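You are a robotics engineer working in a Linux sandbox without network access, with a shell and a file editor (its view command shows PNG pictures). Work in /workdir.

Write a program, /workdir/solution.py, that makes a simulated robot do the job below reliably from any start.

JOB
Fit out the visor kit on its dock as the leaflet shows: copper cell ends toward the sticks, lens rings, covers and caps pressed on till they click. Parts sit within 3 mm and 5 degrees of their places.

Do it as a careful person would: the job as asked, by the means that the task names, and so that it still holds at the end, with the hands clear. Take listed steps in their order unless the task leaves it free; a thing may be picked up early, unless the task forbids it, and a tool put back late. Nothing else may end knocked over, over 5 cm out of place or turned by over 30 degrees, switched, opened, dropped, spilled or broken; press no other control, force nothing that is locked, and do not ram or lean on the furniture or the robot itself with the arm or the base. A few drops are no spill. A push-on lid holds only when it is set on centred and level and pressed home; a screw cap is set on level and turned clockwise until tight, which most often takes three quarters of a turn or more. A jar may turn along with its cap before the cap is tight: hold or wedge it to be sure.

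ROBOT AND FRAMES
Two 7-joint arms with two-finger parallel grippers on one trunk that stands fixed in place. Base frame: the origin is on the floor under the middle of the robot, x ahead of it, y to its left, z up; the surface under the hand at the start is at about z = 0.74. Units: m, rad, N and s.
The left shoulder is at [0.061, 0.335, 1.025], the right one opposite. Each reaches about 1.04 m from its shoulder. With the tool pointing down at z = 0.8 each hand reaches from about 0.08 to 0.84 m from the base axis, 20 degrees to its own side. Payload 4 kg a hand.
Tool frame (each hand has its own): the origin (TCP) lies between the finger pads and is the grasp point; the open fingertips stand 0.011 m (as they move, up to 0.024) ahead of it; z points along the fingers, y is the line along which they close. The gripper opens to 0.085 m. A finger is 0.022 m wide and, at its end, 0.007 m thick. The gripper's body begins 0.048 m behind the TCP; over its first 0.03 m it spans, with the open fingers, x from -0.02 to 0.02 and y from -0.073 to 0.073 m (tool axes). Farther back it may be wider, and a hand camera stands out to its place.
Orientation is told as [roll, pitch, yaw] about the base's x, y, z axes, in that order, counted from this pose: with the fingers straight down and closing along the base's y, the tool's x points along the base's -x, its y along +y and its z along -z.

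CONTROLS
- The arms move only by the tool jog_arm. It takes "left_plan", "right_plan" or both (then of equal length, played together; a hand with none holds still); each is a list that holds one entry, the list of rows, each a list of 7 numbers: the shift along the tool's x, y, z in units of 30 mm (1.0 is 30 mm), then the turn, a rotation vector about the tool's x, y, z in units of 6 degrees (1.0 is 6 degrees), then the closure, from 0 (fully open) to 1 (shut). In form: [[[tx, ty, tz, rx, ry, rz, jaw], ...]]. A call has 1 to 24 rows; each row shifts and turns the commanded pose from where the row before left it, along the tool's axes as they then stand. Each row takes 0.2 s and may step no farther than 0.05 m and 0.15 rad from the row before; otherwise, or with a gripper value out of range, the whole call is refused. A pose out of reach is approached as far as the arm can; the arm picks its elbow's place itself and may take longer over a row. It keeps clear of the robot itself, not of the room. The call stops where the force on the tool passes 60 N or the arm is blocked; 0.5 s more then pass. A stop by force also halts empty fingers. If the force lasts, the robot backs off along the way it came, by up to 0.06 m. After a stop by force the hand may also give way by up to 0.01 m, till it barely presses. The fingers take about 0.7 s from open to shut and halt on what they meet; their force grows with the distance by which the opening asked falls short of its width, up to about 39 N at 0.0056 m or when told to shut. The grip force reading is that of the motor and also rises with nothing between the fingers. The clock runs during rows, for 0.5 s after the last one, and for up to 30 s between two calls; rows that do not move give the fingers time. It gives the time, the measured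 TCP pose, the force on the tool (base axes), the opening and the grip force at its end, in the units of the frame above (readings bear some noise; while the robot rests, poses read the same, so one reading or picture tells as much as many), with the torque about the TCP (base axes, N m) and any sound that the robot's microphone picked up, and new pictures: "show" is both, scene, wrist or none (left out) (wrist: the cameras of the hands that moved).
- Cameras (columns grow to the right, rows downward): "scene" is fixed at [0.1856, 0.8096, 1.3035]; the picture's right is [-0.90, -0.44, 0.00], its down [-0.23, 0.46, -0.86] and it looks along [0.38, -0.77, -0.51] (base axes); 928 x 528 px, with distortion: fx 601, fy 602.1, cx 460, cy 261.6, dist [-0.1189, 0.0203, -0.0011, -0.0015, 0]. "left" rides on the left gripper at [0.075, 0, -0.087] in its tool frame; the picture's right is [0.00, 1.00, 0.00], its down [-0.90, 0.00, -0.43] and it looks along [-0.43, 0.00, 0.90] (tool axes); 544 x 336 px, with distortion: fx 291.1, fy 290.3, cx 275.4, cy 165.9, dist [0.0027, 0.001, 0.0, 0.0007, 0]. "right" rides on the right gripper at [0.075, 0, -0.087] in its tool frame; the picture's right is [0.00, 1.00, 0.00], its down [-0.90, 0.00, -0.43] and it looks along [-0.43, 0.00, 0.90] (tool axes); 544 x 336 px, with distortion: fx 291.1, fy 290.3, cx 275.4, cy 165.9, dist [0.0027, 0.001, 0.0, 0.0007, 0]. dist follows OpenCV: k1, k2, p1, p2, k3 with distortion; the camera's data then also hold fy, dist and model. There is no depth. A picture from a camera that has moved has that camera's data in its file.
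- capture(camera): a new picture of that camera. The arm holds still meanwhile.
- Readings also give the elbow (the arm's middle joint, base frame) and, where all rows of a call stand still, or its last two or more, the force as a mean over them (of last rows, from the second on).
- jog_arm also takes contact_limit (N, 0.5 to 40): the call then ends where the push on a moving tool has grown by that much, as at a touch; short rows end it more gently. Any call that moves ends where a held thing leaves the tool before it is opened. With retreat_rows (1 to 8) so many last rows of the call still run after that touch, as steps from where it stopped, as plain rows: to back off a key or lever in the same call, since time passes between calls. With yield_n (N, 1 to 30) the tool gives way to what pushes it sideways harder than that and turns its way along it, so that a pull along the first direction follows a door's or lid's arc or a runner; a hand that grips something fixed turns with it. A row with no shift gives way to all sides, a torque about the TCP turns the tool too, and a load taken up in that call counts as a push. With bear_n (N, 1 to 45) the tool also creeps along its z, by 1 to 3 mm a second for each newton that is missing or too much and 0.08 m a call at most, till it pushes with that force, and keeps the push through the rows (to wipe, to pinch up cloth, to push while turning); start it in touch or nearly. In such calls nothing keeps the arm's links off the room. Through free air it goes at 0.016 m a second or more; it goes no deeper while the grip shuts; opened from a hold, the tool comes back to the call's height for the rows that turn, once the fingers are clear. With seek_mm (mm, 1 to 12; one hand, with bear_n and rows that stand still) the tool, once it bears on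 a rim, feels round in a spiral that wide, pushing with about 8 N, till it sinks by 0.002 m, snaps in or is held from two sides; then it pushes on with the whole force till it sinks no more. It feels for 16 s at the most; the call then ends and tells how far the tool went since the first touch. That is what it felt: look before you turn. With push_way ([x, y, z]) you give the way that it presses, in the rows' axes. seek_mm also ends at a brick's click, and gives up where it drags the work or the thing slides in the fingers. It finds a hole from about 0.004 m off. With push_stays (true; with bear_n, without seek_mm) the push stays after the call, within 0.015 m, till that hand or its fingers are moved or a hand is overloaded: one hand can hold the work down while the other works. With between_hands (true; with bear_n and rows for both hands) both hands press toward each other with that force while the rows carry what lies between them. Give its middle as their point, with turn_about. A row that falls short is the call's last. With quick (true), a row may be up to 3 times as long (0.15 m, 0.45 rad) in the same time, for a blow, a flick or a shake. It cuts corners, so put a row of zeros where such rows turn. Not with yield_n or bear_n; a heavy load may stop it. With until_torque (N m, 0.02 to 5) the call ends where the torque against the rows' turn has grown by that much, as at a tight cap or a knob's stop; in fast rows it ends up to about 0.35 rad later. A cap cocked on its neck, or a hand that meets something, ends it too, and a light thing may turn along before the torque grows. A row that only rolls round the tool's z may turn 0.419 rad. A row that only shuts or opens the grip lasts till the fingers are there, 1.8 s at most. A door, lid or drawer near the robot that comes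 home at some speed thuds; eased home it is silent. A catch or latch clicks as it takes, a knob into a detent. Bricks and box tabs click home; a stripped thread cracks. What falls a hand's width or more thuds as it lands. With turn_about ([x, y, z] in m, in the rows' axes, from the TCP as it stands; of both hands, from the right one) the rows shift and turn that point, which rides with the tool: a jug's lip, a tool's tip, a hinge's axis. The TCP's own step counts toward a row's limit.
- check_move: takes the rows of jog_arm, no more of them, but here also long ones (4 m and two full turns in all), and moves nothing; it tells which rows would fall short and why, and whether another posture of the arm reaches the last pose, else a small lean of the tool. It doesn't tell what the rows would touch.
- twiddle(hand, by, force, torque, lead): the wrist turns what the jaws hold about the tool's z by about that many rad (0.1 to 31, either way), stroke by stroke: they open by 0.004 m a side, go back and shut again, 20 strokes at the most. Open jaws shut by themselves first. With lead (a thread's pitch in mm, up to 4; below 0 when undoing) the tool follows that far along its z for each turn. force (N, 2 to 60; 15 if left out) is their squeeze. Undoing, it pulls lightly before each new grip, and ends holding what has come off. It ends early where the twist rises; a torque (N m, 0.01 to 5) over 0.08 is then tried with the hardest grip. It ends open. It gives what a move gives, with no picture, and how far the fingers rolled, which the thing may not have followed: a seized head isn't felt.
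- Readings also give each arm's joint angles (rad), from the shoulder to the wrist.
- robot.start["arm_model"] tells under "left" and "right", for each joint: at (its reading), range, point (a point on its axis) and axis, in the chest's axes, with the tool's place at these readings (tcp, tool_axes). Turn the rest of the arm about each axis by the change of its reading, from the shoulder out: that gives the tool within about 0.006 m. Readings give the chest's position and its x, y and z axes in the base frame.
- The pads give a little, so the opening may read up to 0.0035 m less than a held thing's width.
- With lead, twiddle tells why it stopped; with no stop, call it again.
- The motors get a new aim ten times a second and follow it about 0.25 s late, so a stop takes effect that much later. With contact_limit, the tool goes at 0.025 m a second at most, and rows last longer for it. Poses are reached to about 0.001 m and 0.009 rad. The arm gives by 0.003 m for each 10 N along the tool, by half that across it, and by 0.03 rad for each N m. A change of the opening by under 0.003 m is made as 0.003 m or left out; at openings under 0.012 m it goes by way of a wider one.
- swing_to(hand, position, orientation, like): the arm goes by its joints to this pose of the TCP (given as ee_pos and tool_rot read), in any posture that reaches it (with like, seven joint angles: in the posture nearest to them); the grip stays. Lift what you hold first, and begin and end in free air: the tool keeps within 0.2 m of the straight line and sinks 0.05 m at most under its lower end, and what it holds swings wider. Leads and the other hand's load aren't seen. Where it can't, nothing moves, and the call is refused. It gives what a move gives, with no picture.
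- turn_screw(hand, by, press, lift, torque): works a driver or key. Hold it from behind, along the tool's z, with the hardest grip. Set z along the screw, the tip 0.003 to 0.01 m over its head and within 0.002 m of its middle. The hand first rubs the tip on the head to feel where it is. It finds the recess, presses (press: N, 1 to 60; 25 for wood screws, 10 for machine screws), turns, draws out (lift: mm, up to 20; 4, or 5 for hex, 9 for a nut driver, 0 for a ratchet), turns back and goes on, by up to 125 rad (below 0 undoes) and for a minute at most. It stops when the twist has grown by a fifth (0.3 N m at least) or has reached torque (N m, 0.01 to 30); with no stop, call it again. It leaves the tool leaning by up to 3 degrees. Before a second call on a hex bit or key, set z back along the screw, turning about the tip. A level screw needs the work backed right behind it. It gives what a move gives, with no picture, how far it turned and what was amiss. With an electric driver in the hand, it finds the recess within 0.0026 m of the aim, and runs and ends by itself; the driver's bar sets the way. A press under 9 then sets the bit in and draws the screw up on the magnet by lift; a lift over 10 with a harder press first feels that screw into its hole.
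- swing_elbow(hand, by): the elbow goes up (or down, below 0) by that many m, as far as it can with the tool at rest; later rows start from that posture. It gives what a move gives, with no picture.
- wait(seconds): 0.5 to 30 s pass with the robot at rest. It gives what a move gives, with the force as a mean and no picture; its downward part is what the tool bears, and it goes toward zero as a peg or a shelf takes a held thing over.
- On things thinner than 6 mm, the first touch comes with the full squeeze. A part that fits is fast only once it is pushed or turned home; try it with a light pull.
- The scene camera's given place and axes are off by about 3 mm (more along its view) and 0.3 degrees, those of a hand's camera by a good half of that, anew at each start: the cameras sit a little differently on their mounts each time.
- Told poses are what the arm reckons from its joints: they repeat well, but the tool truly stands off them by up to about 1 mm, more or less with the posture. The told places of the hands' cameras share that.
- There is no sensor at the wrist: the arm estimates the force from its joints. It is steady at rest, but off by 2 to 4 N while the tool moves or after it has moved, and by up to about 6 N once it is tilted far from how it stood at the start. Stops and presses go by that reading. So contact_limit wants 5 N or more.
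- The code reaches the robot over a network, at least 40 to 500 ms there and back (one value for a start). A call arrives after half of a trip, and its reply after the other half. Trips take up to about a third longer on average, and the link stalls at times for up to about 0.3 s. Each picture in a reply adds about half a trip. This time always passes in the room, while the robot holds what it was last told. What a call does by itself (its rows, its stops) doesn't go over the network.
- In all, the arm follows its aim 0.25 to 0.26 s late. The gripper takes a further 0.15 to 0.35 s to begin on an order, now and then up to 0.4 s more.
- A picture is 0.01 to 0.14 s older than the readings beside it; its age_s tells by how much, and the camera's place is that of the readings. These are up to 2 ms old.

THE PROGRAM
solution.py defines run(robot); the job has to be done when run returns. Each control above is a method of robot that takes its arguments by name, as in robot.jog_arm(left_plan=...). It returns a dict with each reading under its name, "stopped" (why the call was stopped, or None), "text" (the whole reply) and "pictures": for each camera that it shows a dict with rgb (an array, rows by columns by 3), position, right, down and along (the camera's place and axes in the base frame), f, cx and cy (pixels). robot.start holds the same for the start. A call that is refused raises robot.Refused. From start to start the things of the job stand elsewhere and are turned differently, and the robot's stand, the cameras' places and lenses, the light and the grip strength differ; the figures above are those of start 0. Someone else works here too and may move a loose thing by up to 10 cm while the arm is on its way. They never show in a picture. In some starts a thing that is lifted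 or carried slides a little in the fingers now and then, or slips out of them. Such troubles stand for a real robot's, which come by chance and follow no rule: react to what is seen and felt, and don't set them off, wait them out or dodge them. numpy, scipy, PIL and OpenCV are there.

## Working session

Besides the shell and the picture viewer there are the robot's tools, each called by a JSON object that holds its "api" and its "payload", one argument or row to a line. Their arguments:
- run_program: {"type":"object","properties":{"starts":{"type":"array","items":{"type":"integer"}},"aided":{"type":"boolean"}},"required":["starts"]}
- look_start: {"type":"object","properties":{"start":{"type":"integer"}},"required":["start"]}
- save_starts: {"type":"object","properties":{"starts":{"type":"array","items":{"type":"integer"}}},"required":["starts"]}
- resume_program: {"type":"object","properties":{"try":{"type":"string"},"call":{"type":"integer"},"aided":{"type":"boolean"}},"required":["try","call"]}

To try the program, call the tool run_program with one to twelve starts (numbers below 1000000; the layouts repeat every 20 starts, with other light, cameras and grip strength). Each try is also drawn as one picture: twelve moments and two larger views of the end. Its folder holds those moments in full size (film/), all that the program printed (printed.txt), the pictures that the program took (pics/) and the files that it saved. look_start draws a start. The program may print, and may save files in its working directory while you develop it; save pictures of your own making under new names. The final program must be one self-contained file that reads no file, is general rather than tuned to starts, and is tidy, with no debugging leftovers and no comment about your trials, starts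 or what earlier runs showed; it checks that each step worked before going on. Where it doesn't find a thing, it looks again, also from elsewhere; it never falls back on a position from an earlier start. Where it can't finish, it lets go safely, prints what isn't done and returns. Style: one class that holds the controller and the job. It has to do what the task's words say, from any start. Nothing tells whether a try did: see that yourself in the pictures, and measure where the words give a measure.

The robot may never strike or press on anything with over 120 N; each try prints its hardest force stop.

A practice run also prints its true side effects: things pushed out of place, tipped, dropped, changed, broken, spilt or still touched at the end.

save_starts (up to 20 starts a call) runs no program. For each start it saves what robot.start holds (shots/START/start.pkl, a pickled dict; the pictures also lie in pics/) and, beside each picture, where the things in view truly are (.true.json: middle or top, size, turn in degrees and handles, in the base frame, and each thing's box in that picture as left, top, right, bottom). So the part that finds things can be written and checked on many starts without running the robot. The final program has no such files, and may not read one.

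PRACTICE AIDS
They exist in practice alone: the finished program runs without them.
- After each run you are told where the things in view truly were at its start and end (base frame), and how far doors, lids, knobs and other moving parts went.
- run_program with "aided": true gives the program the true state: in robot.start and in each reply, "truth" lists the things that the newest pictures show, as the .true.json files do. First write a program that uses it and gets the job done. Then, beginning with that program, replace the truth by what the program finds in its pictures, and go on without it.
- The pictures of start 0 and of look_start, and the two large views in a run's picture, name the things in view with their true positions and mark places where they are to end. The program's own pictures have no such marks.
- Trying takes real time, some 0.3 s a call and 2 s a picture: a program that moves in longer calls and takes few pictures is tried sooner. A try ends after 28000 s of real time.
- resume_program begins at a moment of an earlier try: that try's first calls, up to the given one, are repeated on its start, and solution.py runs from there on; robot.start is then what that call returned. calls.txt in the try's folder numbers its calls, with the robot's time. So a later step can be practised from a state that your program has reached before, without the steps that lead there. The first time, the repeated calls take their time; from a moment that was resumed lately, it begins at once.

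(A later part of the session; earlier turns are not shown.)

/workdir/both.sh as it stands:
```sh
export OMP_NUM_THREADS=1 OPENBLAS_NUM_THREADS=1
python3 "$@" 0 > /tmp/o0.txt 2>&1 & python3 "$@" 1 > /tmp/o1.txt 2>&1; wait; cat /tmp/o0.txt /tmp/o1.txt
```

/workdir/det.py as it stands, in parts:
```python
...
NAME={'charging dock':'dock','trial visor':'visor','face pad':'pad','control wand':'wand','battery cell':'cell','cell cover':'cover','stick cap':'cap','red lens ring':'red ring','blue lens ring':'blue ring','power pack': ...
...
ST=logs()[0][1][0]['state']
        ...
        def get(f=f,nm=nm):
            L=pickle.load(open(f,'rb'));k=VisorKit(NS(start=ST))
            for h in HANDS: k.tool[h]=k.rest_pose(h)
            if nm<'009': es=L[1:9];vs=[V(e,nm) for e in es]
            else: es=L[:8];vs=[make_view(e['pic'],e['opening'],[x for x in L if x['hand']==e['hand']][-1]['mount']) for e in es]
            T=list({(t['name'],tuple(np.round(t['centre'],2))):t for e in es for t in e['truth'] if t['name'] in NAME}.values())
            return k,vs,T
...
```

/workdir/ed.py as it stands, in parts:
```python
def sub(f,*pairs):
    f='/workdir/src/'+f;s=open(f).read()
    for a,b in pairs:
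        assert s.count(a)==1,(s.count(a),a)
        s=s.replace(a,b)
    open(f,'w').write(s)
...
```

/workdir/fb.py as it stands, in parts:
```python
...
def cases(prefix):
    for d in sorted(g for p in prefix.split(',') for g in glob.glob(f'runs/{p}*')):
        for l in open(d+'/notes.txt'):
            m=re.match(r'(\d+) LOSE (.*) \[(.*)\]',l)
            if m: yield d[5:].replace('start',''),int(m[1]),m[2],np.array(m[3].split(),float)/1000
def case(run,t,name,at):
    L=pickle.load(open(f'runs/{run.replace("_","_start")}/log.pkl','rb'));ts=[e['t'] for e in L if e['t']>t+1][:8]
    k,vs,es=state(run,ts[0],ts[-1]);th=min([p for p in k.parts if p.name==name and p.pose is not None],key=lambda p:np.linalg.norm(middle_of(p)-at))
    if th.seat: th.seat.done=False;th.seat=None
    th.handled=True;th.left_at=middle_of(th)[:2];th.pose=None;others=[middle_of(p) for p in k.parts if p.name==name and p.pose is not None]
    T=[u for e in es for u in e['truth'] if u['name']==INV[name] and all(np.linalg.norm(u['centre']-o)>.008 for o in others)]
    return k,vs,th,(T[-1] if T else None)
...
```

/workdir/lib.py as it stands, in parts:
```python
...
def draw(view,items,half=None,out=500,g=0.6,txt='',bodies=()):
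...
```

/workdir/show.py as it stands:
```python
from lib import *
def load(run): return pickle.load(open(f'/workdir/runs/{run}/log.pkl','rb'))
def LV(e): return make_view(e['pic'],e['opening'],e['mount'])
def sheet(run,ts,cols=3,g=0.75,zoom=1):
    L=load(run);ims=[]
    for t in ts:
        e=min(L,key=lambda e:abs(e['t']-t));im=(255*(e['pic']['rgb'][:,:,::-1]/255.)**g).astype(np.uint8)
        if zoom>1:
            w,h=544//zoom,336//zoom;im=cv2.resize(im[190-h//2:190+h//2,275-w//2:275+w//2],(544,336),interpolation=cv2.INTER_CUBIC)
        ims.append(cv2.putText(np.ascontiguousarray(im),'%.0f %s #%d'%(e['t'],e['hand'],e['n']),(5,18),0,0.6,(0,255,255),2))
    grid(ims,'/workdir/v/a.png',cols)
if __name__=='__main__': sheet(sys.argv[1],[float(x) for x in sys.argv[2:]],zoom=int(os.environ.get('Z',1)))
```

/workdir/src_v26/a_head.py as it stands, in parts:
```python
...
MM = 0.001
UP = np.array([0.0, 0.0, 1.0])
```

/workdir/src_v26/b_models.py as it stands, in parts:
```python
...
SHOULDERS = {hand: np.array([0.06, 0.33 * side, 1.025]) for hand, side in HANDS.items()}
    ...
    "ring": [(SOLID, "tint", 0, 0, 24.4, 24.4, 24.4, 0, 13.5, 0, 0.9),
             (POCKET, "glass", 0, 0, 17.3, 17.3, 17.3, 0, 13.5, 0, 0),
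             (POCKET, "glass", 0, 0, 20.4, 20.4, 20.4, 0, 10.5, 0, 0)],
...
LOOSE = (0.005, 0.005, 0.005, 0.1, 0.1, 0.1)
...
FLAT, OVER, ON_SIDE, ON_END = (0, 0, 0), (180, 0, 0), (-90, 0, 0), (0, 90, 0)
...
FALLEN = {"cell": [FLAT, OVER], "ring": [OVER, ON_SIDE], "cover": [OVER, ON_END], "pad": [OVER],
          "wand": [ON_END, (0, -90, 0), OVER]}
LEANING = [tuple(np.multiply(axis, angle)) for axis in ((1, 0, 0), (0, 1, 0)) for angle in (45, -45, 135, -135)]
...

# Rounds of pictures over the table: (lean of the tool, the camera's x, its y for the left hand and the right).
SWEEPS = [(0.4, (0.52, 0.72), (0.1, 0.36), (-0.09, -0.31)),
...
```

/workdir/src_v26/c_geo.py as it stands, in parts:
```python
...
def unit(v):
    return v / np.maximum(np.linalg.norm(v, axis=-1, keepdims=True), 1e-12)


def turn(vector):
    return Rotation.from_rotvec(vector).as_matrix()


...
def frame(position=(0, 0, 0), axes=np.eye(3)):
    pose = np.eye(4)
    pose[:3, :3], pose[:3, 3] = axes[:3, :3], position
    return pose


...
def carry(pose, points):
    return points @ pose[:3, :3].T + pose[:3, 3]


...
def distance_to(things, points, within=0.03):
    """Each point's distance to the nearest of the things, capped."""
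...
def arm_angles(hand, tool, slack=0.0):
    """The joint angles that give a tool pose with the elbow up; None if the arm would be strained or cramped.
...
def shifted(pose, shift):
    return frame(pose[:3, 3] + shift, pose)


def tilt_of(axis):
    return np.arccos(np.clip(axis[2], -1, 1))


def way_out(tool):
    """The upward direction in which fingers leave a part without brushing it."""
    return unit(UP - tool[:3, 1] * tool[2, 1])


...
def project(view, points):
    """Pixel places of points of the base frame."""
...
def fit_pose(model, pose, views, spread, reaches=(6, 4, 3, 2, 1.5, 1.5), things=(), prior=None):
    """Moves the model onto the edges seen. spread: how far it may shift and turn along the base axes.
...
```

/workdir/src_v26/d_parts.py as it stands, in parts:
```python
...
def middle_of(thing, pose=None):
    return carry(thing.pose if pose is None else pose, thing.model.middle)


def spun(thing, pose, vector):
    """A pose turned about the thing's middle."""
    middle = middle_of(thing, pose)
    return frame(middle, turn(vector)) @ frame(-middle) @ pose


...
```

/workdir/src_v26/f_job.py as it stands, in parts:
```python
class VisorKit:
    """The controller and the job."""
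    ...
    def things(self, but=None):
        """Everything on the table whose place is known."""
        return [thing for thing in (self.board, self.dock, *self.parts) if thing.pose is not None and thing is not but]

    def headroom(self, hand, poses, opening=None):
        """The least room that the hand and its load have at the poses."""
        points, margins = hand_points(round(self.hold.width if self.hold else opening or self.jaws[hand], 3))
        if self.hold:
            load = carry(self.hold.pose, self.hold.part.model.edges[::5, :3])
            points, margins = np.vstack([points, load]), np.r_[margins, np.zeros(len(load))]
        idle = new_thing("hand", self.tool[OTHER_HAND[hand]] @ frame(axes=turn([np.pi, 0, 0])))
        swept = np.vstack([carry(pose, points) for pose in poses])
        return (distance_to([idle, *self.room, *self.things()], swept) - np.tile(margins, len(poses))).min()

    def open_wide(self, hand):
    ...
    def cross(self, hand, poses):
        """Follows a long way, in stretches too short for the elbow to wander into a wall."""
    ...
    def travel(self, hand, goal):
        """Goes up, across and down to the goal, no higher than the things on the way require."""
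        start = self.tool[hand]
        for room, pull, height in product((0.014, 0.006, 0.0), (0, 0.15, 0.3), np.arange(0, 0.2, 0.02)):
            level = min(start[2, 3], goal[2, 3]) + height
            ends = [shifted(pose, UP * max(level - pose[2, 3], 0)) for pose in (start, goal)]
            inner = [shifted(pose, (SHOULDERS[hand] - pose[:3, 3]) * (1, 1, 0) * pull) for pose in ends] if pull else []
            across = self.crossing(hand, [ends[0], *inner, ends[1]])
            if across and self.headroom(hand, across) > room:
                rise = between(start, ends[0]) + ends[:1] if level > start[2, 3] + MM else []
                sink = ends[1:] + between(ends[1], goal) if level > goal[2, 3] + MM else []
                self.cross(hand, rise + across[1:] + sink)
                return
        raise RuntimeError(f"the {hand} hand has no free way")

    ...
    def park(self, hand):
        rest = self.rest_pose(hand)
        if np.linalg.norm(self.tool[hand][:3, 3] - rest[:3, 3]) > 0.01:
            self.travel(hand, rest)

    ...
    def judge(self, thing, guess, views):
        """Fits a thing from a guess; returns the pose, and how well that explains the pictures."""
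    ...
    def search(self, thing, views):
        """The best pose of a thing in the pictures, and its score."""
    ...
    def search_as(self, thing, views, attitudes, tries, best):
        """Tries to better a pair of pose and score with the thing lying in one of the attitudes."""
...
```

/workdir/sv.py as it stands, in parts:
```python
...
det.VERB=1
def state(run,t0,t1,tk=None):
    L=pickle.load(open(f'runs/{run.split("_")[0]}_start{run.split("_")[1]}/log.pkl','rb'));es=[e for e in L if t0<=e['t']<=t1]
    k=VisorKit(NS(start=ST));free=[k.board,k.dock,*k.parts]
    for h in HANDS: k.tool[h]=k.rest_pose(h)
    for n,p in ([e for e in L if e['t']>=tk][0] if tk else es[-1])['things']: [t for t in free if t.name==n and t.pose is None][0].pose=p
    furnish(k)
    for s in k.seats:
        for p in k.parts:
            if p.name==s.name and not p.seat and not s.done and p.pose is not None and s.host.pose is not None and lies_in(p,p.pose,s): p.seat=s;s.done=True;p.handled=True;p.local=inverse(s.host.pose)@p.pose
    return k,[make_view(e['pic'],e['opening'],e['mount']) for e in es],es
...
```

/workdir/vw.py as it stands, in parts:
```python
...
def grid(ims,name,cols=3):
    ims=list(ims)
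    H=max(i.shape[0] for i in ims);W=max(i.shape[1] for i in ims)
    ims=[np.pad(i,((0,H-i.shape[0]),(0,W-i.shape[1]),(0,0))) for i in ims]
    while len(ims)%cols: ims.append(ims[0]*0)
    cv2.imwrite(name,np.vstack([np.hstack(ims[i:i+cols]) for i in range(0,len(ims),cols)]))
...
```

```bash
cd /workdir && f(){ grep -v "cand\|refine\|peak\|FOUND" runs/026_start$1/notes.txt | sed 's/ \+/ /g' | awk -v a=$2 -v b=$3 '$1>=a && $1<=b' | cut -c1-130 | awk '{k=$0; sub(/^[0-9]+ /,"",k); if(k!=p) print; p=k}'; }; echo 311; f 311 261 1420 | head -40; echo 314; f 314 386 950 | head -30; grep "FOUND wand" runs/026_start314/notes.txt | sed 's/ \+/ /g' | awk '$1>386'| head -12
```

```text
311
261 LOSE blue ring [ 655.53 -133.02 831.5 ]
265 TROUBLE the blue ring slipped out of the fingers 
307 plan blue ring right 1.98 0.014 False 4.6 41.0
343 relocated blue ring 0.41 [-0.15 -0.23 0.59] [-0.59 -0.34 0.73]
377 hover blue ring 0.43
382 gripped 0.0484 32.7 [0.3, 0.6, 1.5] [ 0.81 -0.97 0.27]
393 hold [-0.62 0.08 -0.02] [-0.3 -1.05 1.03] 0.38 or 0 0 0.4
393 host visor [ 0.72 -0.69 -0.13] [-0.21 -0.23 -0.46] 0.72
397 hold [-0.2 -0.01 0.17] [-0.21 -0.47 0.71] 0.43 or 0 0 0.43
397 host visor [ 0.01 -0.08 -0.06] [-0.03 -0.01 -0.02] 0.68
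402 touch(stop0) [0.28 0.16 9.44] [1.4, 0.6, -0.1] 0.0484 stopped in row 6 (right hand): the force on the tool changed {'stopped i
405 press1 [0.78 0.16 9.04] [-1.2, -1.4, 11.7] 0.0484 {}
422 seek [ 0.08 -0.84 8.24] [-0.3, 0.0, 7.6] 0.048 {'the right tool went since the first touch': [-0.0006, -0.0009, -0.0008]}
426 eased [-0.02 -0.94 8.24] [2.2, 1.7, 3.1] 0.0476 {}
431 hold [-0.74 0.08 -0.12] [ 0.18 -0.03 -0.59] 0.47 or 0 0 0.44
431 host visor [0.72 0.32 0.07] [ 0.09 0.07 -0.03] 0.72
435 hold [ 0.09 -0.08 -0.25] [ 0.06 0.16 -0.2 ] 0.51 or 0 0 0.51
435 host visor [-0.05 0.05 0.03] [-0.03 0.01 0.01] 0.68
440 touch(stop0) [-0.19 -0.29 8.35] [1.1, -0.7, -0.9] 0.0476 stopped in row 6 (right hand): the force on the tool changed {'stoppe
443 press1 [0.21 0.01 8.15] [-2.0, -3.3, 11.6] 0.0476 {}
460 seek [-0.29 -1.39 7.55] [0.4, 2.3, 3.7] 0.0476 {'the right tool went since the first touch': [-0.0003, -0.0014, -0.0006]}
464 eased [ 0.31 -2.39 7.25] [-0.2, 2.1, 2.9] 0.0476 {}
464 TROUBLE the blue ring does not go into its place 
478 down [ 0.19 0.09 -1.48] [1.2, 1.4, 1.7] 0.0476 {}
520 plan blue ring right 2.14 0.014 True 2.06 40.79
557 relocated blue ring 0.5 [ 0.15 -0.11 0.21] [-0.48 -0.48 0.73]
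590 hover blue ring 0.45
595 gripped 0.0488 35.4 [0.9, -0.5, -0.9] [0.19 0.82 0.53]
604 hold [-0.22 -0.09 0.28] [-0.16 1.01 0.46] 0.47 or 0 0 0.48
604 host visor [0.76 0.11 0.07] [ 0.28 0.71 -0.42] 0.74
608 hold [-0.06 0.02 0.05] [ 0.03 0.03 -0.07] 0.4 or 0 0 0.4
608 host visor [-0.07 -0.69 0.64] [-0.13 0.09 -0.05] 0.63
613 touch(stop0) [0.25 0. 8.58] [0.2, -0.7, -0.3] 0.0488 stopped in row 6 (right hand): the force on the tool changed {'stopped in
616 press1 [0.45 0.3 8.48] [-0.6, -3.0, 11.4] 0.0488 {}
633 seek [ 0.25 -0.9 7.98] [1.8, -1.7, 8.1] 0.0488 {'the right tool went since the first touch': [-0.0002, -0.001, -0.0005]}
637 eased [-1.45 -0.7 8.18] [0.7, -0.1, 3.1] 0.0488 {}
642 hold [-0.52 0.07 0.26] [-0.17 0.88 0.48] 0.4 or 0 0 0.4
642 host visor [-0.29 1.67 -0.76] [ 0.01 -0.19 0.24] 0.71
646 hold [-0.09 0.04 0.09] [ 0.02 -0.06 -0.07] 0.34 or 0 0 0.37
646 host visor [-0.07 0.06 0.12] [-0.03 0.24 -0.03] 0.65
314
386 LOSE wand [602.82 200.24 840.59]
389 TROUBLE the wand slipped out of the fingers 
415 DRAG wand 1.67 left [ 0.04 -0.02 0. ] [0.66 0.26 0.79] [ 0. 0. -1.]
459 dragged [ 41.23 -17.12 -8.06] [-1.6, 0.9, 0.4] 0.0 {}
460 TROUBLE no grip on the wand 
488 plan wand left 1.35 0.014 False 4.01 0.0
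525 relocated wand 0.95 [ 0.01 -1.06 0.88] [-0. 0.05 -1. ]
557 hover wand 0.97
561 gripped 0.04 48.0 [-1.6, -1.5, 0.5] [0.02 0.02 0.15]
569 down [ 0.02 -0.12 0.11] [-1.2, -0.8, 0.7] 0.04 stopped in row 8 (left hand): the force on the tool changed {'stopped in row 8 
572 DRAG wand 1.28 left [-0.02 -0.04 0. ] [0.37 0.2 0.78] [ 0. 0. -1.]
587 dragged [-17.37 -41.23 -5.96] [0.3, 0.5, -0.5] 0.0 {}
588 TROUBLE no grip on the wand 
644 DRAG wand 1.61 left [-0.04 -0. 0. ] [0.42 0.15 0.78] [ 0. 0. -1.]
688 dragged [-44.43 0.52 -15.53] [-0.4, 0.0, -0.2] 0.0 {}
689 TROUBLE no grip on the wand 
747 plan wand left 3.8 0.014 False 44.52 49.0
785 relocated wand 0.85 [-0.96 -2.16 1.08] [ 0.03 -0.07 -1. ]
806 hover wand 0.85
810 gripped 0.04 47.9 [-0.1, -1.8, 1.6] [-0.02 0.68 0.37]
829 down [ 0.97 -0.44 -0.3 ] [-0.3, -1.9, 4.1] 0.04 {}
832 plan wand left 3.33 0.014 False 56.0 34.0
860 relocated wand 0.8 [-0.84 0.77 0.08] [ 0. 1. -0.]
893 hover wand 0.3
893 plan wand left 3.11 0.014 False 56.0 34.0
897 relocated wand 0.7 [-0.27 -0.33 -0.07] [-0. 1. -0.]
929 hover wand 0.33
935 gripped 0.04 47.8 [-0.2, -1.5, -2.4] [-0.1 -0.07 -0.03]
936 TROUBLE the left hand has no free way 
942 down [ 0.6 -0.47 0.17] [-1.1, -0.3, 1.9] 0.04 {}
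415 FOUND wand 0.74 [635.5 254.1 763.27] [ 0.52 -0. -0.85]
488 FOUND wand 0.71 [631.52 243.52 761.15] [-0.01 -0.07 -1. ]
644 FOUND wand 0.54 [394.9 170.93 754.27] [ 0.52 0. -0.85]
747 FOUND wand 0.71 [345.48 194.43 752.03] [-0.03 -0.06 -1. ]
```

```bash
cd /workdir && for r in $(ls runs | cut -c1-3 | sort -u | awk '$1>="010"'); do n=$(ls -d runs/${r}_* | wc -l); l=$(cat runs/${r}_*/notes.txt 2>/dev/null | grep -c LOSE); s=$(cat runs/${r}_*/notes.txt 2>/dev/null| grep -c "slipped"); echo -n "$r:n$n,lose$l,slip$s "; done; echo; for d in runs/0{17,18,19,20,21,22,23,24,25}_*; do [ -f $d/notes.txt ] && ! grep -q LOSE $d/notes.txt && grep -v "cand\|refine\|peak\|FOUND" $d/notes.txt | awk -v d=${d#runs/} '/gripped/{g=$1} /slipped/{printf "%s %s dt=%d; ", d,$4,$1-g}'; done; echo; grep -h -B3 -A6 "left the tool" runs/025_start216/texts.txt | cut -c1-260 | head -30
```

```text
010:n1,lose0,slip0 011:n1,lose0,slip0 012:n8,lose0,slip0 013:n1,lose0,slip0 014:n1,lose0,slip0 015:n1,lose0,slip0 016:n1,lose0,slip0 017:n8,lose0,slip4 018:n1,lose0,slip0 019:n1,lose0,slip0 020:n8,lose0,slip3 021:n8,lose0,slip1 022:n6,lose14,slip16 023:n6,lose25,slip25 024:n10,lose0,slip3 025:n10,lose0,slip1 026:n6,lose23,slip23 
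017_start28 pack dt=3; 017_start34 cover dt=8; 017_start36 blue dt=4; 017_start36 pad dt=3; 020_start47 cover dt=6; 020_start58 cover dt=1; 020_start58 pack dt=1; 021_start68 cover dt=3; 024_start209 wand dt=3; 024_start209 wand dt=2; 024_start209 wand dt=4; 025_start216 cell dt=3; 
t: 490.0
# 310 jog_arm {'left_plan': 10} [('l', [0.5668, 0.1934, 0.8384], [-0.3, 1.9, 0.5], 0.0, 0.2461)] 
t: 492.0
stopped in row 8 (left hand): the held thing left the tool; the commanded pose is now the measured one
# 311 jog_arm {'left_plan': 4} [('l', [0.567, 0.1931, 0.8832], [0.6, 0.8, 0.4], 0.0, 0.253)] 
t: 493.4
# 312 jog_arm {'left_plan': 1} [('l', [0.5671, 0.193, 0.8832], [0.7, 0.9, 0.5], 0.0848, 0.253)] 
t: 495.2
# 313 jog_arm {'left_plan': 9} [('l', [0.4842, 0.1005, 0.9903], [1.0, 1.4, -0.8], 0.0848, 0.2841)] 
t: 497.9
```

```bash
cd /workdir && Z=2 O=1 python3 ms.py 026_311:377 026_311:397 026_311:1390 026_314:929 026_309:1278 026_309:940 && python3 - <<'EOF'
import pickle,numpy as np
for r,w,ts in (('311','blue lens ring',(343,557,1390)),('309','control wand',(640,780,941,1116,1278,1830)),('303','face pad',(500,600,2000))):
    L=pickle.load(open(f'/workdir/runs/026_start{r}/log.pkl','rb'))
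    for t in ts:
        es=sorted(L,key=lambda e:abs(e['t']-t))[:8]
        T={tuple(np.round(u['centre'],2)):(u['centre'],u['yaw'],u['tilt']) for e in es[::-1] for u in e['truth'] if u['name']==w}
        print(r,t,*[v for v in T.values() if r!='309' or v[2]>6])
EOF
```

```text
311 343 ([0.674, -0.154, 0.77], 135.0, 139) ([0.557, 0.014, 0.886], -85.0, 178)
311 557 ([0.596, 0.053, 0.854], 89.0, 179) ([0.675, -0.153, 0.77], 131.0, 137) ([0.547, 0.024, 0.887], 89.0, 180)
311 1390 ([0.675, -0.152, 0.77], 126.0, 137) ([0.557, 0.015, 0.887], -90.0, 179) ([0.597, 0.053, 0.856], -90.0, 179) ([0.595, 0.054, 0.835], -90.0, 179)
309 640 ([0.409, 0.112, 0.805], -150.0, 90)
309 780 ([0.409, 0.112, 0.805], -150.0, 90)
309 941 ([0.409, 0.112, 0.805], -150.0, 90)
309 1116 ([0.409, 0.112, 0.805], -150.0, 90)
309 1278 ([0.409, 0.112, 0.805], -150.0, 90)
309 1830 ([0.409, 0.112, 0.805], -150.0, 90)
303 500 ([0.665, -0.067, 0.812], 178.0, 40)
303 600 ([0.665, -0.067, 0.812], 178.0, 40)
303 2000 ([0.665, -0.067, 0.812], 178.0, 40)
```

View /workdir/v/a.png

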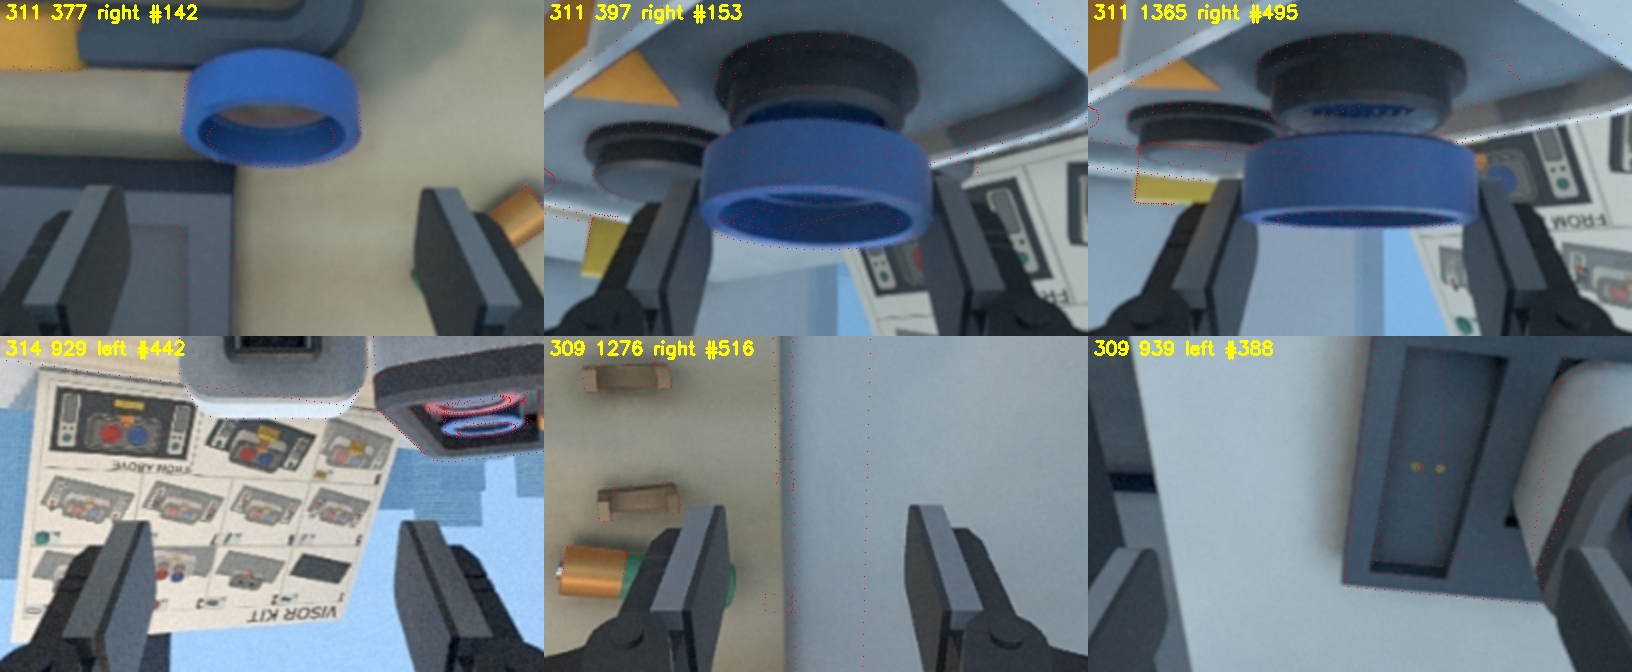

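```bash
cd /workdir && tail -12 runs/026_start311/texts.txt | cut -c1-200; tail -4 runs/026_start311/notes.txt | cut -c1-150; cat > t2.py <<'EOF'
from sv import *
import det;det.VERB=0
for r,t,h in (('026_311',1365,'right'),('026_314',929,'left'),('026_309',1836,'left')):
    L=load(r.replace('_','_start'));e=[e for e in L if e['t']<=t+1 and e['hand']==h][-1];v=LV(e)
    print(r,e['t'],v.tool[:3,3],v.tool[:3,2],e['joints'],arm_angles(h,v.tool,9))
    print([arm_angles(h,shifted(v.tool,UP*z),.08) is not None for z in np.arange(-.04,.2,.02)])
EOF
python3 t2.py; grep -A2 "^# 44[3-9]\|^# 45" runs/026_start314/texts.txt | grep "^#" | cut -c1-170; grep -v "cand\|refine\|peak\|FOUND" runs/026_start309/notes.txt | awk '$1>1700 && $1<1990' | cut -c1-100 | uniq | head
```

```text
t: 1395.5
# 502 jog_arm {'right_plan': 2} [('r', [0.5875, 0.0636, 0.8626], [1.7, -1.1, -1.5], 0.0472, -0.016)] 
t: 1396.8
# 503 jog_arm {'right_plan': 4} [('r', [0.587, 0.0636, 0.9079], [2.6, -0.3, -4.7], 0.0472, -0.024)] 
t: 1398.8
# 504 jog_arm {'right_plan': 24, 'contact_limit': 6} [('r', [0.5874, 0.0637, 0.8444], [2.4, -0.4, -1.3], 0.0472, -0.011)] 
t: 1414.5
stopped in row 15 (right hand): the force on the tool changed by as much as was asked; the commanded pose now lies on the row's line, as far along as the tool got
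# 505 jog_arm {'right_plan': 1} [('r', [0.5874, 0.0637, 0.8443], [2.4, -0.3, -1.9], 0.0544, -0.011)] 
t: 1416.1
# 506 jog_arm {'right_plan': 4} [('r', [0.587, 0.0633, 0.8898], [2.1, 0.7, -1.6], 0.0544, -0.0199)] 
t: 1417.8
1399 TROUBLE the right hand has no free way 
1399 TROUBLE the right hand has no free way 
1399 TROUBLE the right hand has no free way 
1399 TROUBLE the right hand has no free way 
026_311 1365.1 [0.59 0.06 0.85] [ 0.54 -0.54 -0.64] [0.894, 1.176, -0.278, 0.88, 1.093, 1.522, 1.005] [0.99 1.16 0.   0.89 0.86 1.42 1.08]
[True, True, True, True, True, True, True, True, True, True, True, True]
026_314 929.4 [ 0.38 -0.15  0.91] [ 0.73  0.39 -0.56] [1.546, 0.984, 0.272, 1.182, 0.717, 1.384, 1.012] [1.42 0.98 0.   1.18 0.9  1.49 0.91]
[True, True, True, True, True, True, True, True, True, True, True, True]
026_309 1727.5 [0.56 0.28 0.99] [ 0.52 -0.01 -0.85] [-0.093, 0.237, -0.274, 1.97, 0.349, 0.422, -0.438] [ 0.14  0.22  0.    1.98  0.17  0.4  -0.28]
[True, True, True, True, True, True, True, True, True, True, True, True]
# 45 jog_arm {'left_plan': 3} [('l', [0.5356, 0.0825, 0.8749], [-1.6, 1.0, -3.0], 0.04, 0.275)] 
# 46 capture {'camera': 'left'} [] 
# 443 jog_arm {'left_plan': 8, 'contact_limit': 8} [('l', [0.3794, -0.1552, 0.8735], [-0.4, -1.6, -2.8], 0.0533, -0.0169)] 
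# 444 jog_arm {'left_plan': 1} [('l', [0.3794, -0.1552, 0.8737], [-0.2, -1.5, -2.4], 0.04, -0.0161)] 
# 445 jog_arm {'left_plan': 3} [('l', [0.3797, -0.155, 0.8994], [0.0, 0.0, -3.1], 0.04, -0.0091)] 
# 446 swing_elbow {'hand': 'left', 'by': 0.3} [] 
# 447 jog_arm {'left_plan': 1} [('l', [0.3796, -0.1549, 0.8933], [-0.7, -0.7, -2.6], 0.04, -0.016)] 
# 448 jog_arm {'left_plan': 8, 'contact_limit': 6} [('l', [0.3801, -0.1556, 0.8739], [-1.1, -0.3, 1.9], 0.04, -0.017)] 
# 449 jog_arm {'left_plan': 1} [('l', [0.3801, -0.1554, 0.874], [-0.3, -0.8, -2.8], 0.0452, -0.0161)] 
# 450 jog_arm {'left_plan': 3} [('l', [0.3799, -0.1554, 0.9161], [-0.6, -0.9, -2.9], 0.0452, -0.0041)] 
# 451 jog_arm {'left_plan': 1} [('l', [0.3798, -0.1554, 0.9153], [-0.8, -0.7, -2.7], 0.0851, -0.0039)] 
1744 plan wand right 7.04 0.014 False 19.43 36.0
1778 relocated wand 0.42 [-112.12   77.04   13.73] [-0.45  0.   -0.89]
1778 plan wand right 5.32 0.014 False 42.32 56.0
1818 relocated wand 0.57 [-200.17  290.94  -19.87] [-0.52  0.   -0.85]
1818 plan wand left 11.29 0.005 False 50.03 49.0
1836 TROUBLE the left hand has no free way 
1936 plan wand left 10.56 0.005 False 50.03 49.0
1970 TROUBLE the left hand has no free way 
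```

```bash
cd /workdir && cat > e1.py <<'EOF'
from ed import *
sub('f_job.py',('''        """The least room that the hand and its load have at the poses."""
''','''        """The least room that the hand and its load have at the poses; the arms dodge each other if they must."""
'''),
('''        swept = np.vstack([carry(pose, points) for pose in poses])
        return (distance_to([idle, *self.room, *self.things()], swept) - np.tile(margins, len(poses))).min()
''','''        swept, margins = np.vstack([carry(pose, points) for pose in poses]), np.tile(margins, len(poses))
        to_idle, to_rest = ((distance_to(each, swept) - margins).min() for each in ([idle], self.room + self.things()))
        return min(max(to_idle, MM), to_rest)
'''),
('''        for room, pull, height in product((0.014, 0.006, 0.0), (0, 0.15, 0.3), np.arange(0, 0.2, 0.02)):
''','''        for room, (pull, righting), height in product((0.014, 0.006, 0.0), DETOURS, np.arange(0, 0.2, 0.02)):
'''),
('''            inner = [shifted(pose, (SHOULDERS[hand] - pose[:3, 3]) * (1, 1, 0) * pull) for pose in ends] if pull else []
''','''            inner = [shifted(righted(pose, righting), (SHOULDERS[hand] - pose[:3, 3]) * (1, 1, 0) * pull)
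                     for pose in ends if pull or righting]
'''))
sub('c_geo.py',('''def way_out(tool):''','''def righted(tool, share):
    """The tool pose turned by that share of the way to pointing straight down."""
    return frame(tool[:3, 3], turn(unit(np.cross(UP, tool[:3, 2])) * tilt_of(-tool[:3, 2]) * share) @ tool[:3, :3])


def way_out(tool):'''))
sub('b_models.py',('''# Rounds of pictures''','''# Detours of a hand: by what share it is drawn toward its shoulder, and turned toward pointing straight down.
DETOURS = [(0, 0), (0.15, 0), (0.3, 0), (0, 0.7), (0.2, 0.7)]

# Rounds of pictures'''))
EOF
python3 e1.py; cat > t2.py <<'EOF'
from sv import *
import det;det.VERB=0
for r,t,h,up in (('026_311',1365,'right',.055),('026_314',929,'left',0)):
    k,vs,es=state(r,t-1,t+1);k.tool[h]=shifted(vs[-1].tool,UP*up);k.cross=lambda h,p:print('way',len(p))
    print(righted(k.tool[h],1)[:3,2],k.headroom(h,[k.tool[h]]));t0=time.time();k.park(h);print(time.time()-t0)
def truthpose(k,th,u,near):
    return near
k,vs,es=state('026_311',308,343,376);th=[p for p in k.parts if p.name=='blue ring'][0];th.handled=True
print(len(vs))
for nm,p in (('as is',th.pose),('flip',spun(th,th.pose,th.pose[:3,0]*np.pi))):
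    q,s=fit_pose(th.model,p,vs,LOOSE,things=k.things(th));print(nm,s,q[2,:3],k.judge(th,p,vs)[1])
ims=[draw(v,[(th.model,q)],out=500,bodies=k.things(th)) for v in vs];grid(ims,'v/a.png',2)
EOF
python3 t2.py; grep -n "def draw" -A14 lib.py | head -30
```

```text
[-0.  0. -1.] 0.004102153663172034
way 19
0.9991919994354248
[ 0.  0. -1.] 0.024
way 27
0.026825428009033203
2
as is 0.58113414 [-0.59 -0.3   0.75] 0.3423770635015571
flip 0.57629466 [-0.57  0.34 -0.75] 0.3452595780192365
13:def draw(view,items,half=None,out=500,g=0.6,txt='',bodies=()):
14-    P=np.vstack([project(view,carry(p,m.edges[:,:3])) for m,p in items[:1]])
15-    c=(P.min(0)+P.max(0))/2;half=half or (P.max(0)-P.min(0)).max()/2+10;f=out/2/half
16-    M=np.array([[f,0,out/2-f*c[0]],[0,f,out/2-f*c[1]]])
17-    im=cv2.warpAffine(view.image[:,:,::-1].copy(),M,(out,out),flags=cv2.INTER_CUBIC)
18-    im=(255*(np.clip(im,0,255)/255)**g).astype(np.uint8)
19-    for m,p in items:
20-        E=visible_edges(view,m,p,bodies)
21-        if not len(E): continue
22-        for u in project(view,carry(p,E[:,:3]))*f+M[:,2]: cv2.circle(im,(int(u[0]*16),int(u[1]*16)),16,(0,0,255),-1,cv2.LINE_AA,4)
23-    return cv2.putText(im,str(txt),(5,18),0,0.55,(0,255,255),2)
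24-JAWS=frame(axes=turn([-np.pi/2,0,0]))
25-MOUNTS=pickle.load(open('/workdir/mounts.pkl','rb')) if os.path.exists('/workdir/mounts.pkl') else {}
26-def V(e,nm=None): return make_view(e['pic'],e['state'][e['hand']+'_opening'],MOUNTS.get((nm,e['hand']),CAMERA_IN_TOOL))
27-def jawview(L,h):
```

View /workdir/v/a.png

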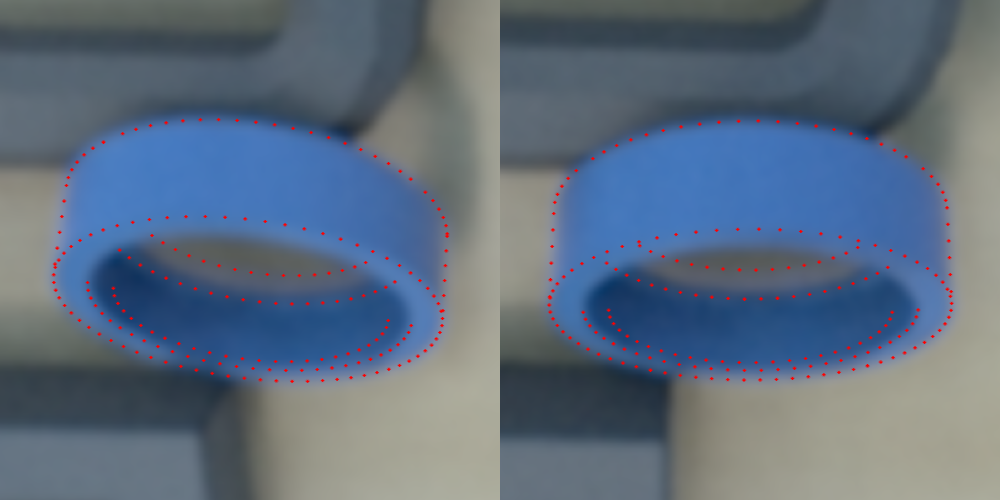

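```bash
cd /workdir && cat > t2.py <<'EOF'
from sv import *
import det,re;det.VERB=0
out=[]
for d in sorted(glob.glob('runs/02[2356]_*')):
    N=[l.split() for l in open(d+'/notes.txt') if re.match(r'\d+ relocated \w+ ring',l)];L=None
    for n in N[:3]:
        L=L or load(d[5:]);t=int(n[0]);es=[e for e in L if e['t']<=t+.6][-2:];nx=[e for e in L if e['t']>t+.6][0];nm=n[2]+' ring'
        if nm not in dict(nx['things']): continue
        k=VisorKit(NS(start=ST));free=[k.board,k.dock,*k.parts]
        for a,p in nx['things']: [u for u in free if u.name==a and u.pose is None][0].pose=p
        th=[p for p in k.parts if p.name==nm][0];vs=[LV(e) for e in es]
        T=[u['tilt'] for e in es for u in e['truth'] or () if NAME.get(u['name'])==nm];tilt=T[0] if T else 0
        P=[th.pose,spun(th,th.pose,th.pose[:3,0]*np.pi)]
        if (P[0][2,2]>0)!=(tilt<90): P=P[::-1]
        s=[fit_pose(th.model,p,vs,LOOSE,(3,2,1.5,1.5),things=k.things(th))[1] for p in P]
        out.append((s[0]-s[1],s[0],d[5:8]+d[14:],t,tilt))
out.sort();print(len(out),'median',np.median([o[0] for o in out]).round(2),np.median([o[1] for o in out]).round(2))
print(*['%.2f/%.2f %s:%d t%d;'%o for o in out[:8]]);print(*['%.2f/%.2f %s:%d t%d;'%o for o in out if o[4]>20])
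EOF
python3 t2.py; cat > e1.py <<'EOF'
from ed import *
sub('b_models.py',('17.3, 17.3, 17.3, 0, 13.5, 0, 0)','17.3, 17.3, 17.3, 10.5, 13.5, 0, 0)'))
EOF
python3 e1.py; python3 t2.py
```

```text
71 median 0.19 0.76
-0.37/0.43 026303:277 t90; -0.34/0.48 023111:275 t90; 0.01/0.68 02284:597 t180; 0.01/0.58 026311:343 t139; 0.01/0.59 026311:557 t137; 0.03/0.68 02284:396 t180; 0.04/0.70 02286:215 t180; 0.06/0.70 026303:212 t149;
-0.37/0.43 026303:277 t90; -0.34/0.48 023111:275 t90; 0.01/0.68 02284:597 t180; 0.01/0.58 026311:343 t139; 0.01/0.59 026311:557 t137; 0.03/0.68 02284:396 t180; 0.04/0.70 02286:215 t180; 0.06/0.70 026303:212 t149; 0.08/0.63 023111:212 t132;
71 median 0.33 0.81
-0.49/0.39 026303:277 t90; -0.40/0.47 023111:275 t90; 0.07/0.79 02286:215 t180; 0.16/0.69 026311:557 t137; 0.17/0.73 023111:212 t132; 0.18/0.70 026311:343 t139; 0.22/0.54 02293:229 t0; 0.23/0.70 023111:124 t0;
-0.49/0.39 026303:277 t90; -0.40/0.47 023111:275 t90; 0.07/0.79 02286:215 t180; 0.16/0.69 026311:557 t137; 0.17/0.73 023111:212 t132; 0.18/0.70 026311:343 t139; 0.24/0.77 026303:212 t149; 0.27/0.80 02284:597 t180; 0.28/0.81 02284:396 t180;
```

```bash
cd /workdir && cat > e1.py <<'EOF'
from ed import *
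sub('b_models.py',('"wand": [ON_END, (0, -90, 0), OVER]}','"wand": [ON_END, (0, -90, 0), OVER, ON_SIDE, (90, 0, 0)]}'))
EOF
python3 e1.py; grep "FOUND wand\|FOUND pad" runs/026_start309/notes.txt | awk '$1>440 && $1<800' | cut -c1-90; grep "FOUND pad" runs/026_start303/notes.txt | awk '$1>440 && $1<800' | cut -c1-90; cat > t2.py <<'EOF'
from sv import *
import det;det.VERB=0
def go(run,t0,t1,name,truth,n=8):
    k,vs,es=state(run,t0,t1);vs=vs[:n];th=min([p for p in k.parts if p.name==name and not p.seat],key=lambda p:p.pose is not None);th.handled=True;th.pose=None
    peaks=[];_l=VisorKit.search_as.__globals__['likely_poses']
    def lp(nm,att,*a):
        r=_l(nm,att,*a);peaks.extend((round(float(s),2),tuple(int(x) for x in att),int(np.linalg.norm(middle_of(th,p)-truth)*1e3)) for s,p in r[:3]);return r
    VisorKit.search_as.__globals__['likely_poses']=lp
    t=time.time();pose,sc=k.search(th,vs);VisorKit.search_as.__globals__['likely_poses']=_l
    print(run,len(vs),round(sc,2),pose is not None and (middle_of(th,pose)-truth)*1e3,pose is not None and pose[2,:3],round(time.time()-t));print('  near',[p for p in peaks if p[2]<45],'best',max(peaks))
    return k,th,pose,vs
if __name__=='__main__':
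    a=go('026_309',450,480,'wand',(.409,.112,.805));b=go('026_303',448,480,'pad',(.665,-.067,.812))
    ims=[]
    for (k,th,pose,vs),c in ((a,(.409,.112,.805)),(b,(.665,-.067,.812))):
        S=sorted(vs,key=lambda v:np.linalg.norm(project(v,np.array(c))-(272,140)))[:3]
        ims+=[(255*(np.clip(v.image[:,:,::-1],0,255)/255)**.7).astype(np.uint8) for v in S]
    grid(ims,'v/a.png',3)
EOF
python3 t2.py
```

```text
481 FOUND wand 0.7 [ 359.8  -102.59  775.4 ] [-0.05 -0.   -1.  ]
720 FOUND wand 0.46 [ 482.84 -248.21  767.35] [-1.    0.06 -0.07]
479 FOUND pad 0.2 [572.07 -20.65 833.23] [-0.   -0.15 -0.99]
538 FOUND pad 0.23 [590.48 -25.91 830.3 ] [-0.    0.01 -1.  ]
600 FOUND pad 0.18 [591.26 -39.17 829.82] [-0.  0. -1.]
661 FOUND pad 0.21 [572.37 -28.29 833.37] [-0.01 -0.14 -0.99]
722 FOUND pad 0.23 [590.37 -26.19 830.28] [-0.    0.01 -1.  ]
781 FOUND pad 0.17 [591.37 -38.62 829.94] [-0.  0. -1.]
026_309 7 0.73 [ -50.25 -214.73  -31.73] [-0.05 -0.   -1.  ] 18
  near [(0.65, (135, 0, 0), 44), (0.65, (-135, 0, 0), 44)] best (0.72, (0, -45, 0), 222)
026_303 8 0.21 [-89.74  46.62  20.84] [ 0.   -0.14 -0.99] 46
  near [(0.52, (0, 0, 0), 34)] best (0.74, (0, 135, 0), 149)
```

View /workdir/v/a.png

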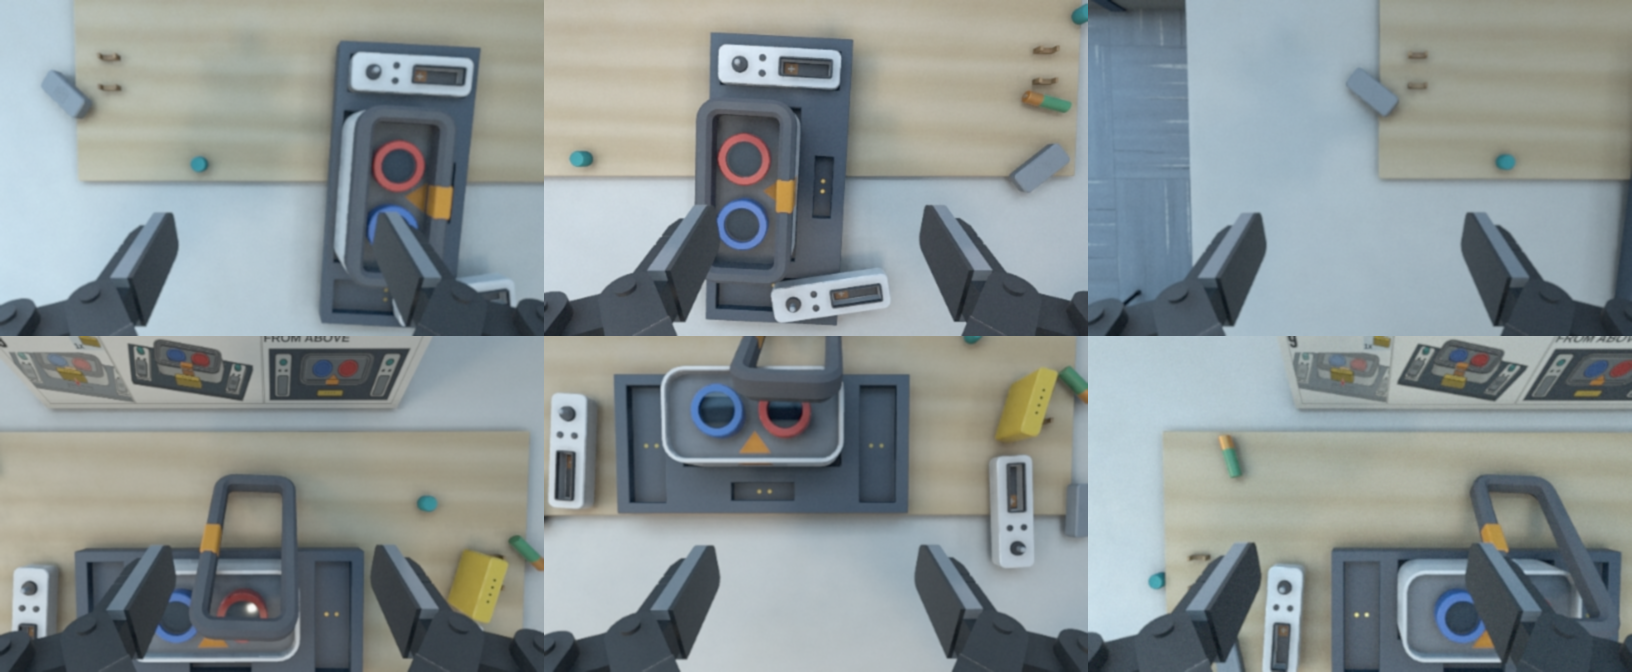

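```bash
cd /workdir
cat fb.py; head -c 600 fp.py
```

```text
"""fb.py HALF [RUNPREFIX]: searches each lost part in the first survey after its loss, against the truth"""
from sv import *
import re;det.VERB=int(os.environ.get('VERB',0))
INV={v:k for k,v in NAME.items()}
def cases(prefix):
    for d in sorted(g for p in prefix.split(',') for g in glob.glob(f'runs/{p}*')):
        for l in open(d+'/notes.txt'):
            m=re.match(r'(\d+) LOSE (.*) \[(.*)\]',l)
            if m: yield d[5:].replace('start',''),int(m[1]),m[2],np.array(m[3].split(),float)/1000
def case(run,t,name,at):
    L=pickle.load(open(f'runs/{run.replace("_","_start")}/log.pkl','rb'));ts=[e['t'] for e in L if e['t']>t+1][:8]
    k,vs,es=state(run,ts[0],ts[-1]);th=min([p for p in k.parts if p.name==name and p.pose is not None],key=lambda p:np.linalg.norm(middle_of(p)-at))
    if th.seat: th.seat.done=False;th.seat=None
    th.handled=True;th.left_at=middle_of(th)[:2];th.pose=None;others=[middle_of(p) for p in k.parts if p.name==name and p.pose is not None]
    T=[u for e in es for u in e['truth'] if u['name']==INV[name] and all(np.linalg.norm(u['centre']-o)>.008 for o in others)]
    return k,vs,th,(T[-1] if T else None)
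if __name__=='__main__':
  sel=sys.argv[-1]
  for i,(run,t,name,at) in enumerate(cases(os.environ.get('R','022'))):
    if not (i%2==int(sel) if sel in('0','1') else sel=='%s:%d'%(run,t)): continue
    k,vs,th,T=case(run,t,name,at);t0=time.time();pose,sc=k.search(th,vs)
    if pose is None or T is None: print(run,t,name,'none',sc,T and T['centre']);continue
    pose=right_way_round(th,pose,vs);err=np.linalg.norm(middle_of(th,pose)-T['centre'])*1000;tilt=np.degrees(tilt_of(pose[:3,:3]@own_up(th.kind)))
    bad=err>5 or sc<FOUND or (th.kind!='cell' and abs(tilt-T['tilt'])>10)
    if bad or not os.environ.get('Q'): print('%s:%d'%(run,t),name,'%.2f err %.0f tilt %.0f/%d %.0fs'%(sc,err,tilt,T['tilt'],time.time()-t0),'BAD'*bool(bad))
    if sel not in '01': grid([draw(v,[(th.model,pose)],out=400,half=max(45,th.model.half.max()*1100),bodies=k.things(th)) for v in vs if in_sight(v,np.array([T['centre']]),[]).all()][:4],'v/a.png',4)
"""plans from fallen attitudes"""
from sim import *
import io,contextlib
CASES=[('blue ring',OVER),('blue ring',ON_SIDE),('pad',OVER),('cover',OVER),('cover',ON_END),('cover',ON_SIDE),('wand',OVER),('wand',ON_END),('cell',FLAT),('pack',OVER)]
for i,(name,att) in enumerate(CASES):
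    if i%2!=int(sys.argv[1]): continue
    k=kit('008_start1');t0=time.time()
    for s in k.seats:
        if s.name==name: break
        p=[p for p in k.parts if p.name==s.name and not p.seat][0];p.seat=s;s.done=True;p.local=s.poses[0];p.pose=s.host.pose@p.local
    p=[p for p in k.parts if p.name==name][0];p.handle
```

```bash
cd /workdir && python3 - <<'EOF'
import os,sys,pickle
sys.argv=['x']
from fb import *
C=[]
for run,t,name,at in cases('022,023,026'):
    try:
        k,vs,th,T=case(run,t,name,at)
        L=pickle.load(open(f'runs/{run.replace("_","_start")}/log.pkl','rb'));es=[e for e in L if e['t']>t+1][:8]
        pickle.dump(es,open(f'/tmp/fb_{run}_{t}.pkl','wb'))
    except Exception as e: print(run,t,name,'ERR',e)
EOF
python3 - <<'EOF'
import re
s=open('/workdir/fb.py').read()
s=s.replace('''    L=pickle.load(open(f'runs/{run.replace("_","_start")}/log.pkl','rb'));ts=[e['t'] for e in L if e['t']>t+1][:8]
    k,vs,es=state(run,ts[0],ts[-1]);''','''    k,vs,es=state(run,0,1e9,L=pickle.load(open(f'/tmp/fb_{run}_{t}.pkl','rb')));''').replace("'R','022'","'R','022,023,026'")
open('/workdir/fb.py','w').write(s)
s=open('/workdir/sv.py').read()
s=s.replace("def state(run,t0,t1,tk=None):\n    L=pickle","def state(run,t0,t1,tk=None,L=None):\n    L=L or pickle")
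open('/workdir/sv.py','w').write(s)
EOF
time Q=1 bash both.sh fb.py
```

```text
Still running in the background as job /tmp/bash_jobs.1000/2d159a3a2a83 (pid 11096).
```

```bash
cat /tmp/bash_jobs.1000/2d159a3a2a83/stdout /tmp/bash_jobs.1000/2d159a3a2a83/stderr; ls /tmp/fb_* | wc -l; cd /workdir; VERB=1 python3 fb.py 026_309:446 | grep "cand\|peak\|err" | sed 's/ \+/ /g' | head -24
```

```text
023_106:270 red ring 0.21 err 5 tilt 4/120 67s BAD
023_111 423 pad none 0.520123751998624 None
023_105:762 cover 0.47 err 21 tilt 111/0 42s BAD
023_108:510 wand 0.52 err 8 tilt 143/41 36s BAD
026_301:341 pad 0.26 err 128 tilt 143/55 68s BAD
026_301:1501 cover 0.51 err 137 tilt 90/180 33s BAD
026_303:445 pad 0.21 err 103 tilt 172/40 55s BAD
026_309:446 wand 0.73 err 8 tilt 177/2 25s BAD

real	12m23.417s
user	20m51.132s
sys	0m4.699s
62
 peak 0.69
 cand wand 0.4 0.3 [ 351.37 -103.38 777.74] [ 0.04 -0.1 0.99]
 peak 0.66
 cand wand 0.25 0.18 [351.61 -36.5 772.33] [-0.36 -0.01 0.93]
 peak 0.5
 cand wand 0.2 0.0 [584.26 -16.36 789.44] [-0.04 0.03 1. ]
 peak 0.49
 cand wand 0.13 0.11 [ 345.15 -167.36 767.11] [ 0.02 -0.2 0.98]
 peak 0.46
 cand wand 0.2 0.1 [398.18 -75.48 780.11] [ 0.02 -0.04 1. ]
 peak 0.46
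 cand wand 0.12 0.06 [428.28 53.75 774.41] [ 0.54 -0.23 0.81]
 peak 0.71
 cand wand 0.32 0.14 [408.18 -90.01 792.59] [-0.53 -0.26 -0.81]
 peak 0.68
 cand wand 0.26 0.11 [407.2 -91.17 792.85] [ 0.57 0.23 -0.79]
 peak 0.68
 cand wand 0.48 0.29 [ 365.88 -104.11 783.09] [ 1. -0. -0.05]
 peak 0.65
 cand wand 0.27 0.18 [361.2 -87.74 769.73] [ 0. -0.01 -1. ]
 peak 0.65
 cand wand 0.21 0.03 [418.26 -82.34 799.02] [-0.27 -0.43 -0.86]
 peak 0.65
 cand wand 0.36 0.19 [ 342.7 -106.85 781.97] [-1. 0. 0.05]
```

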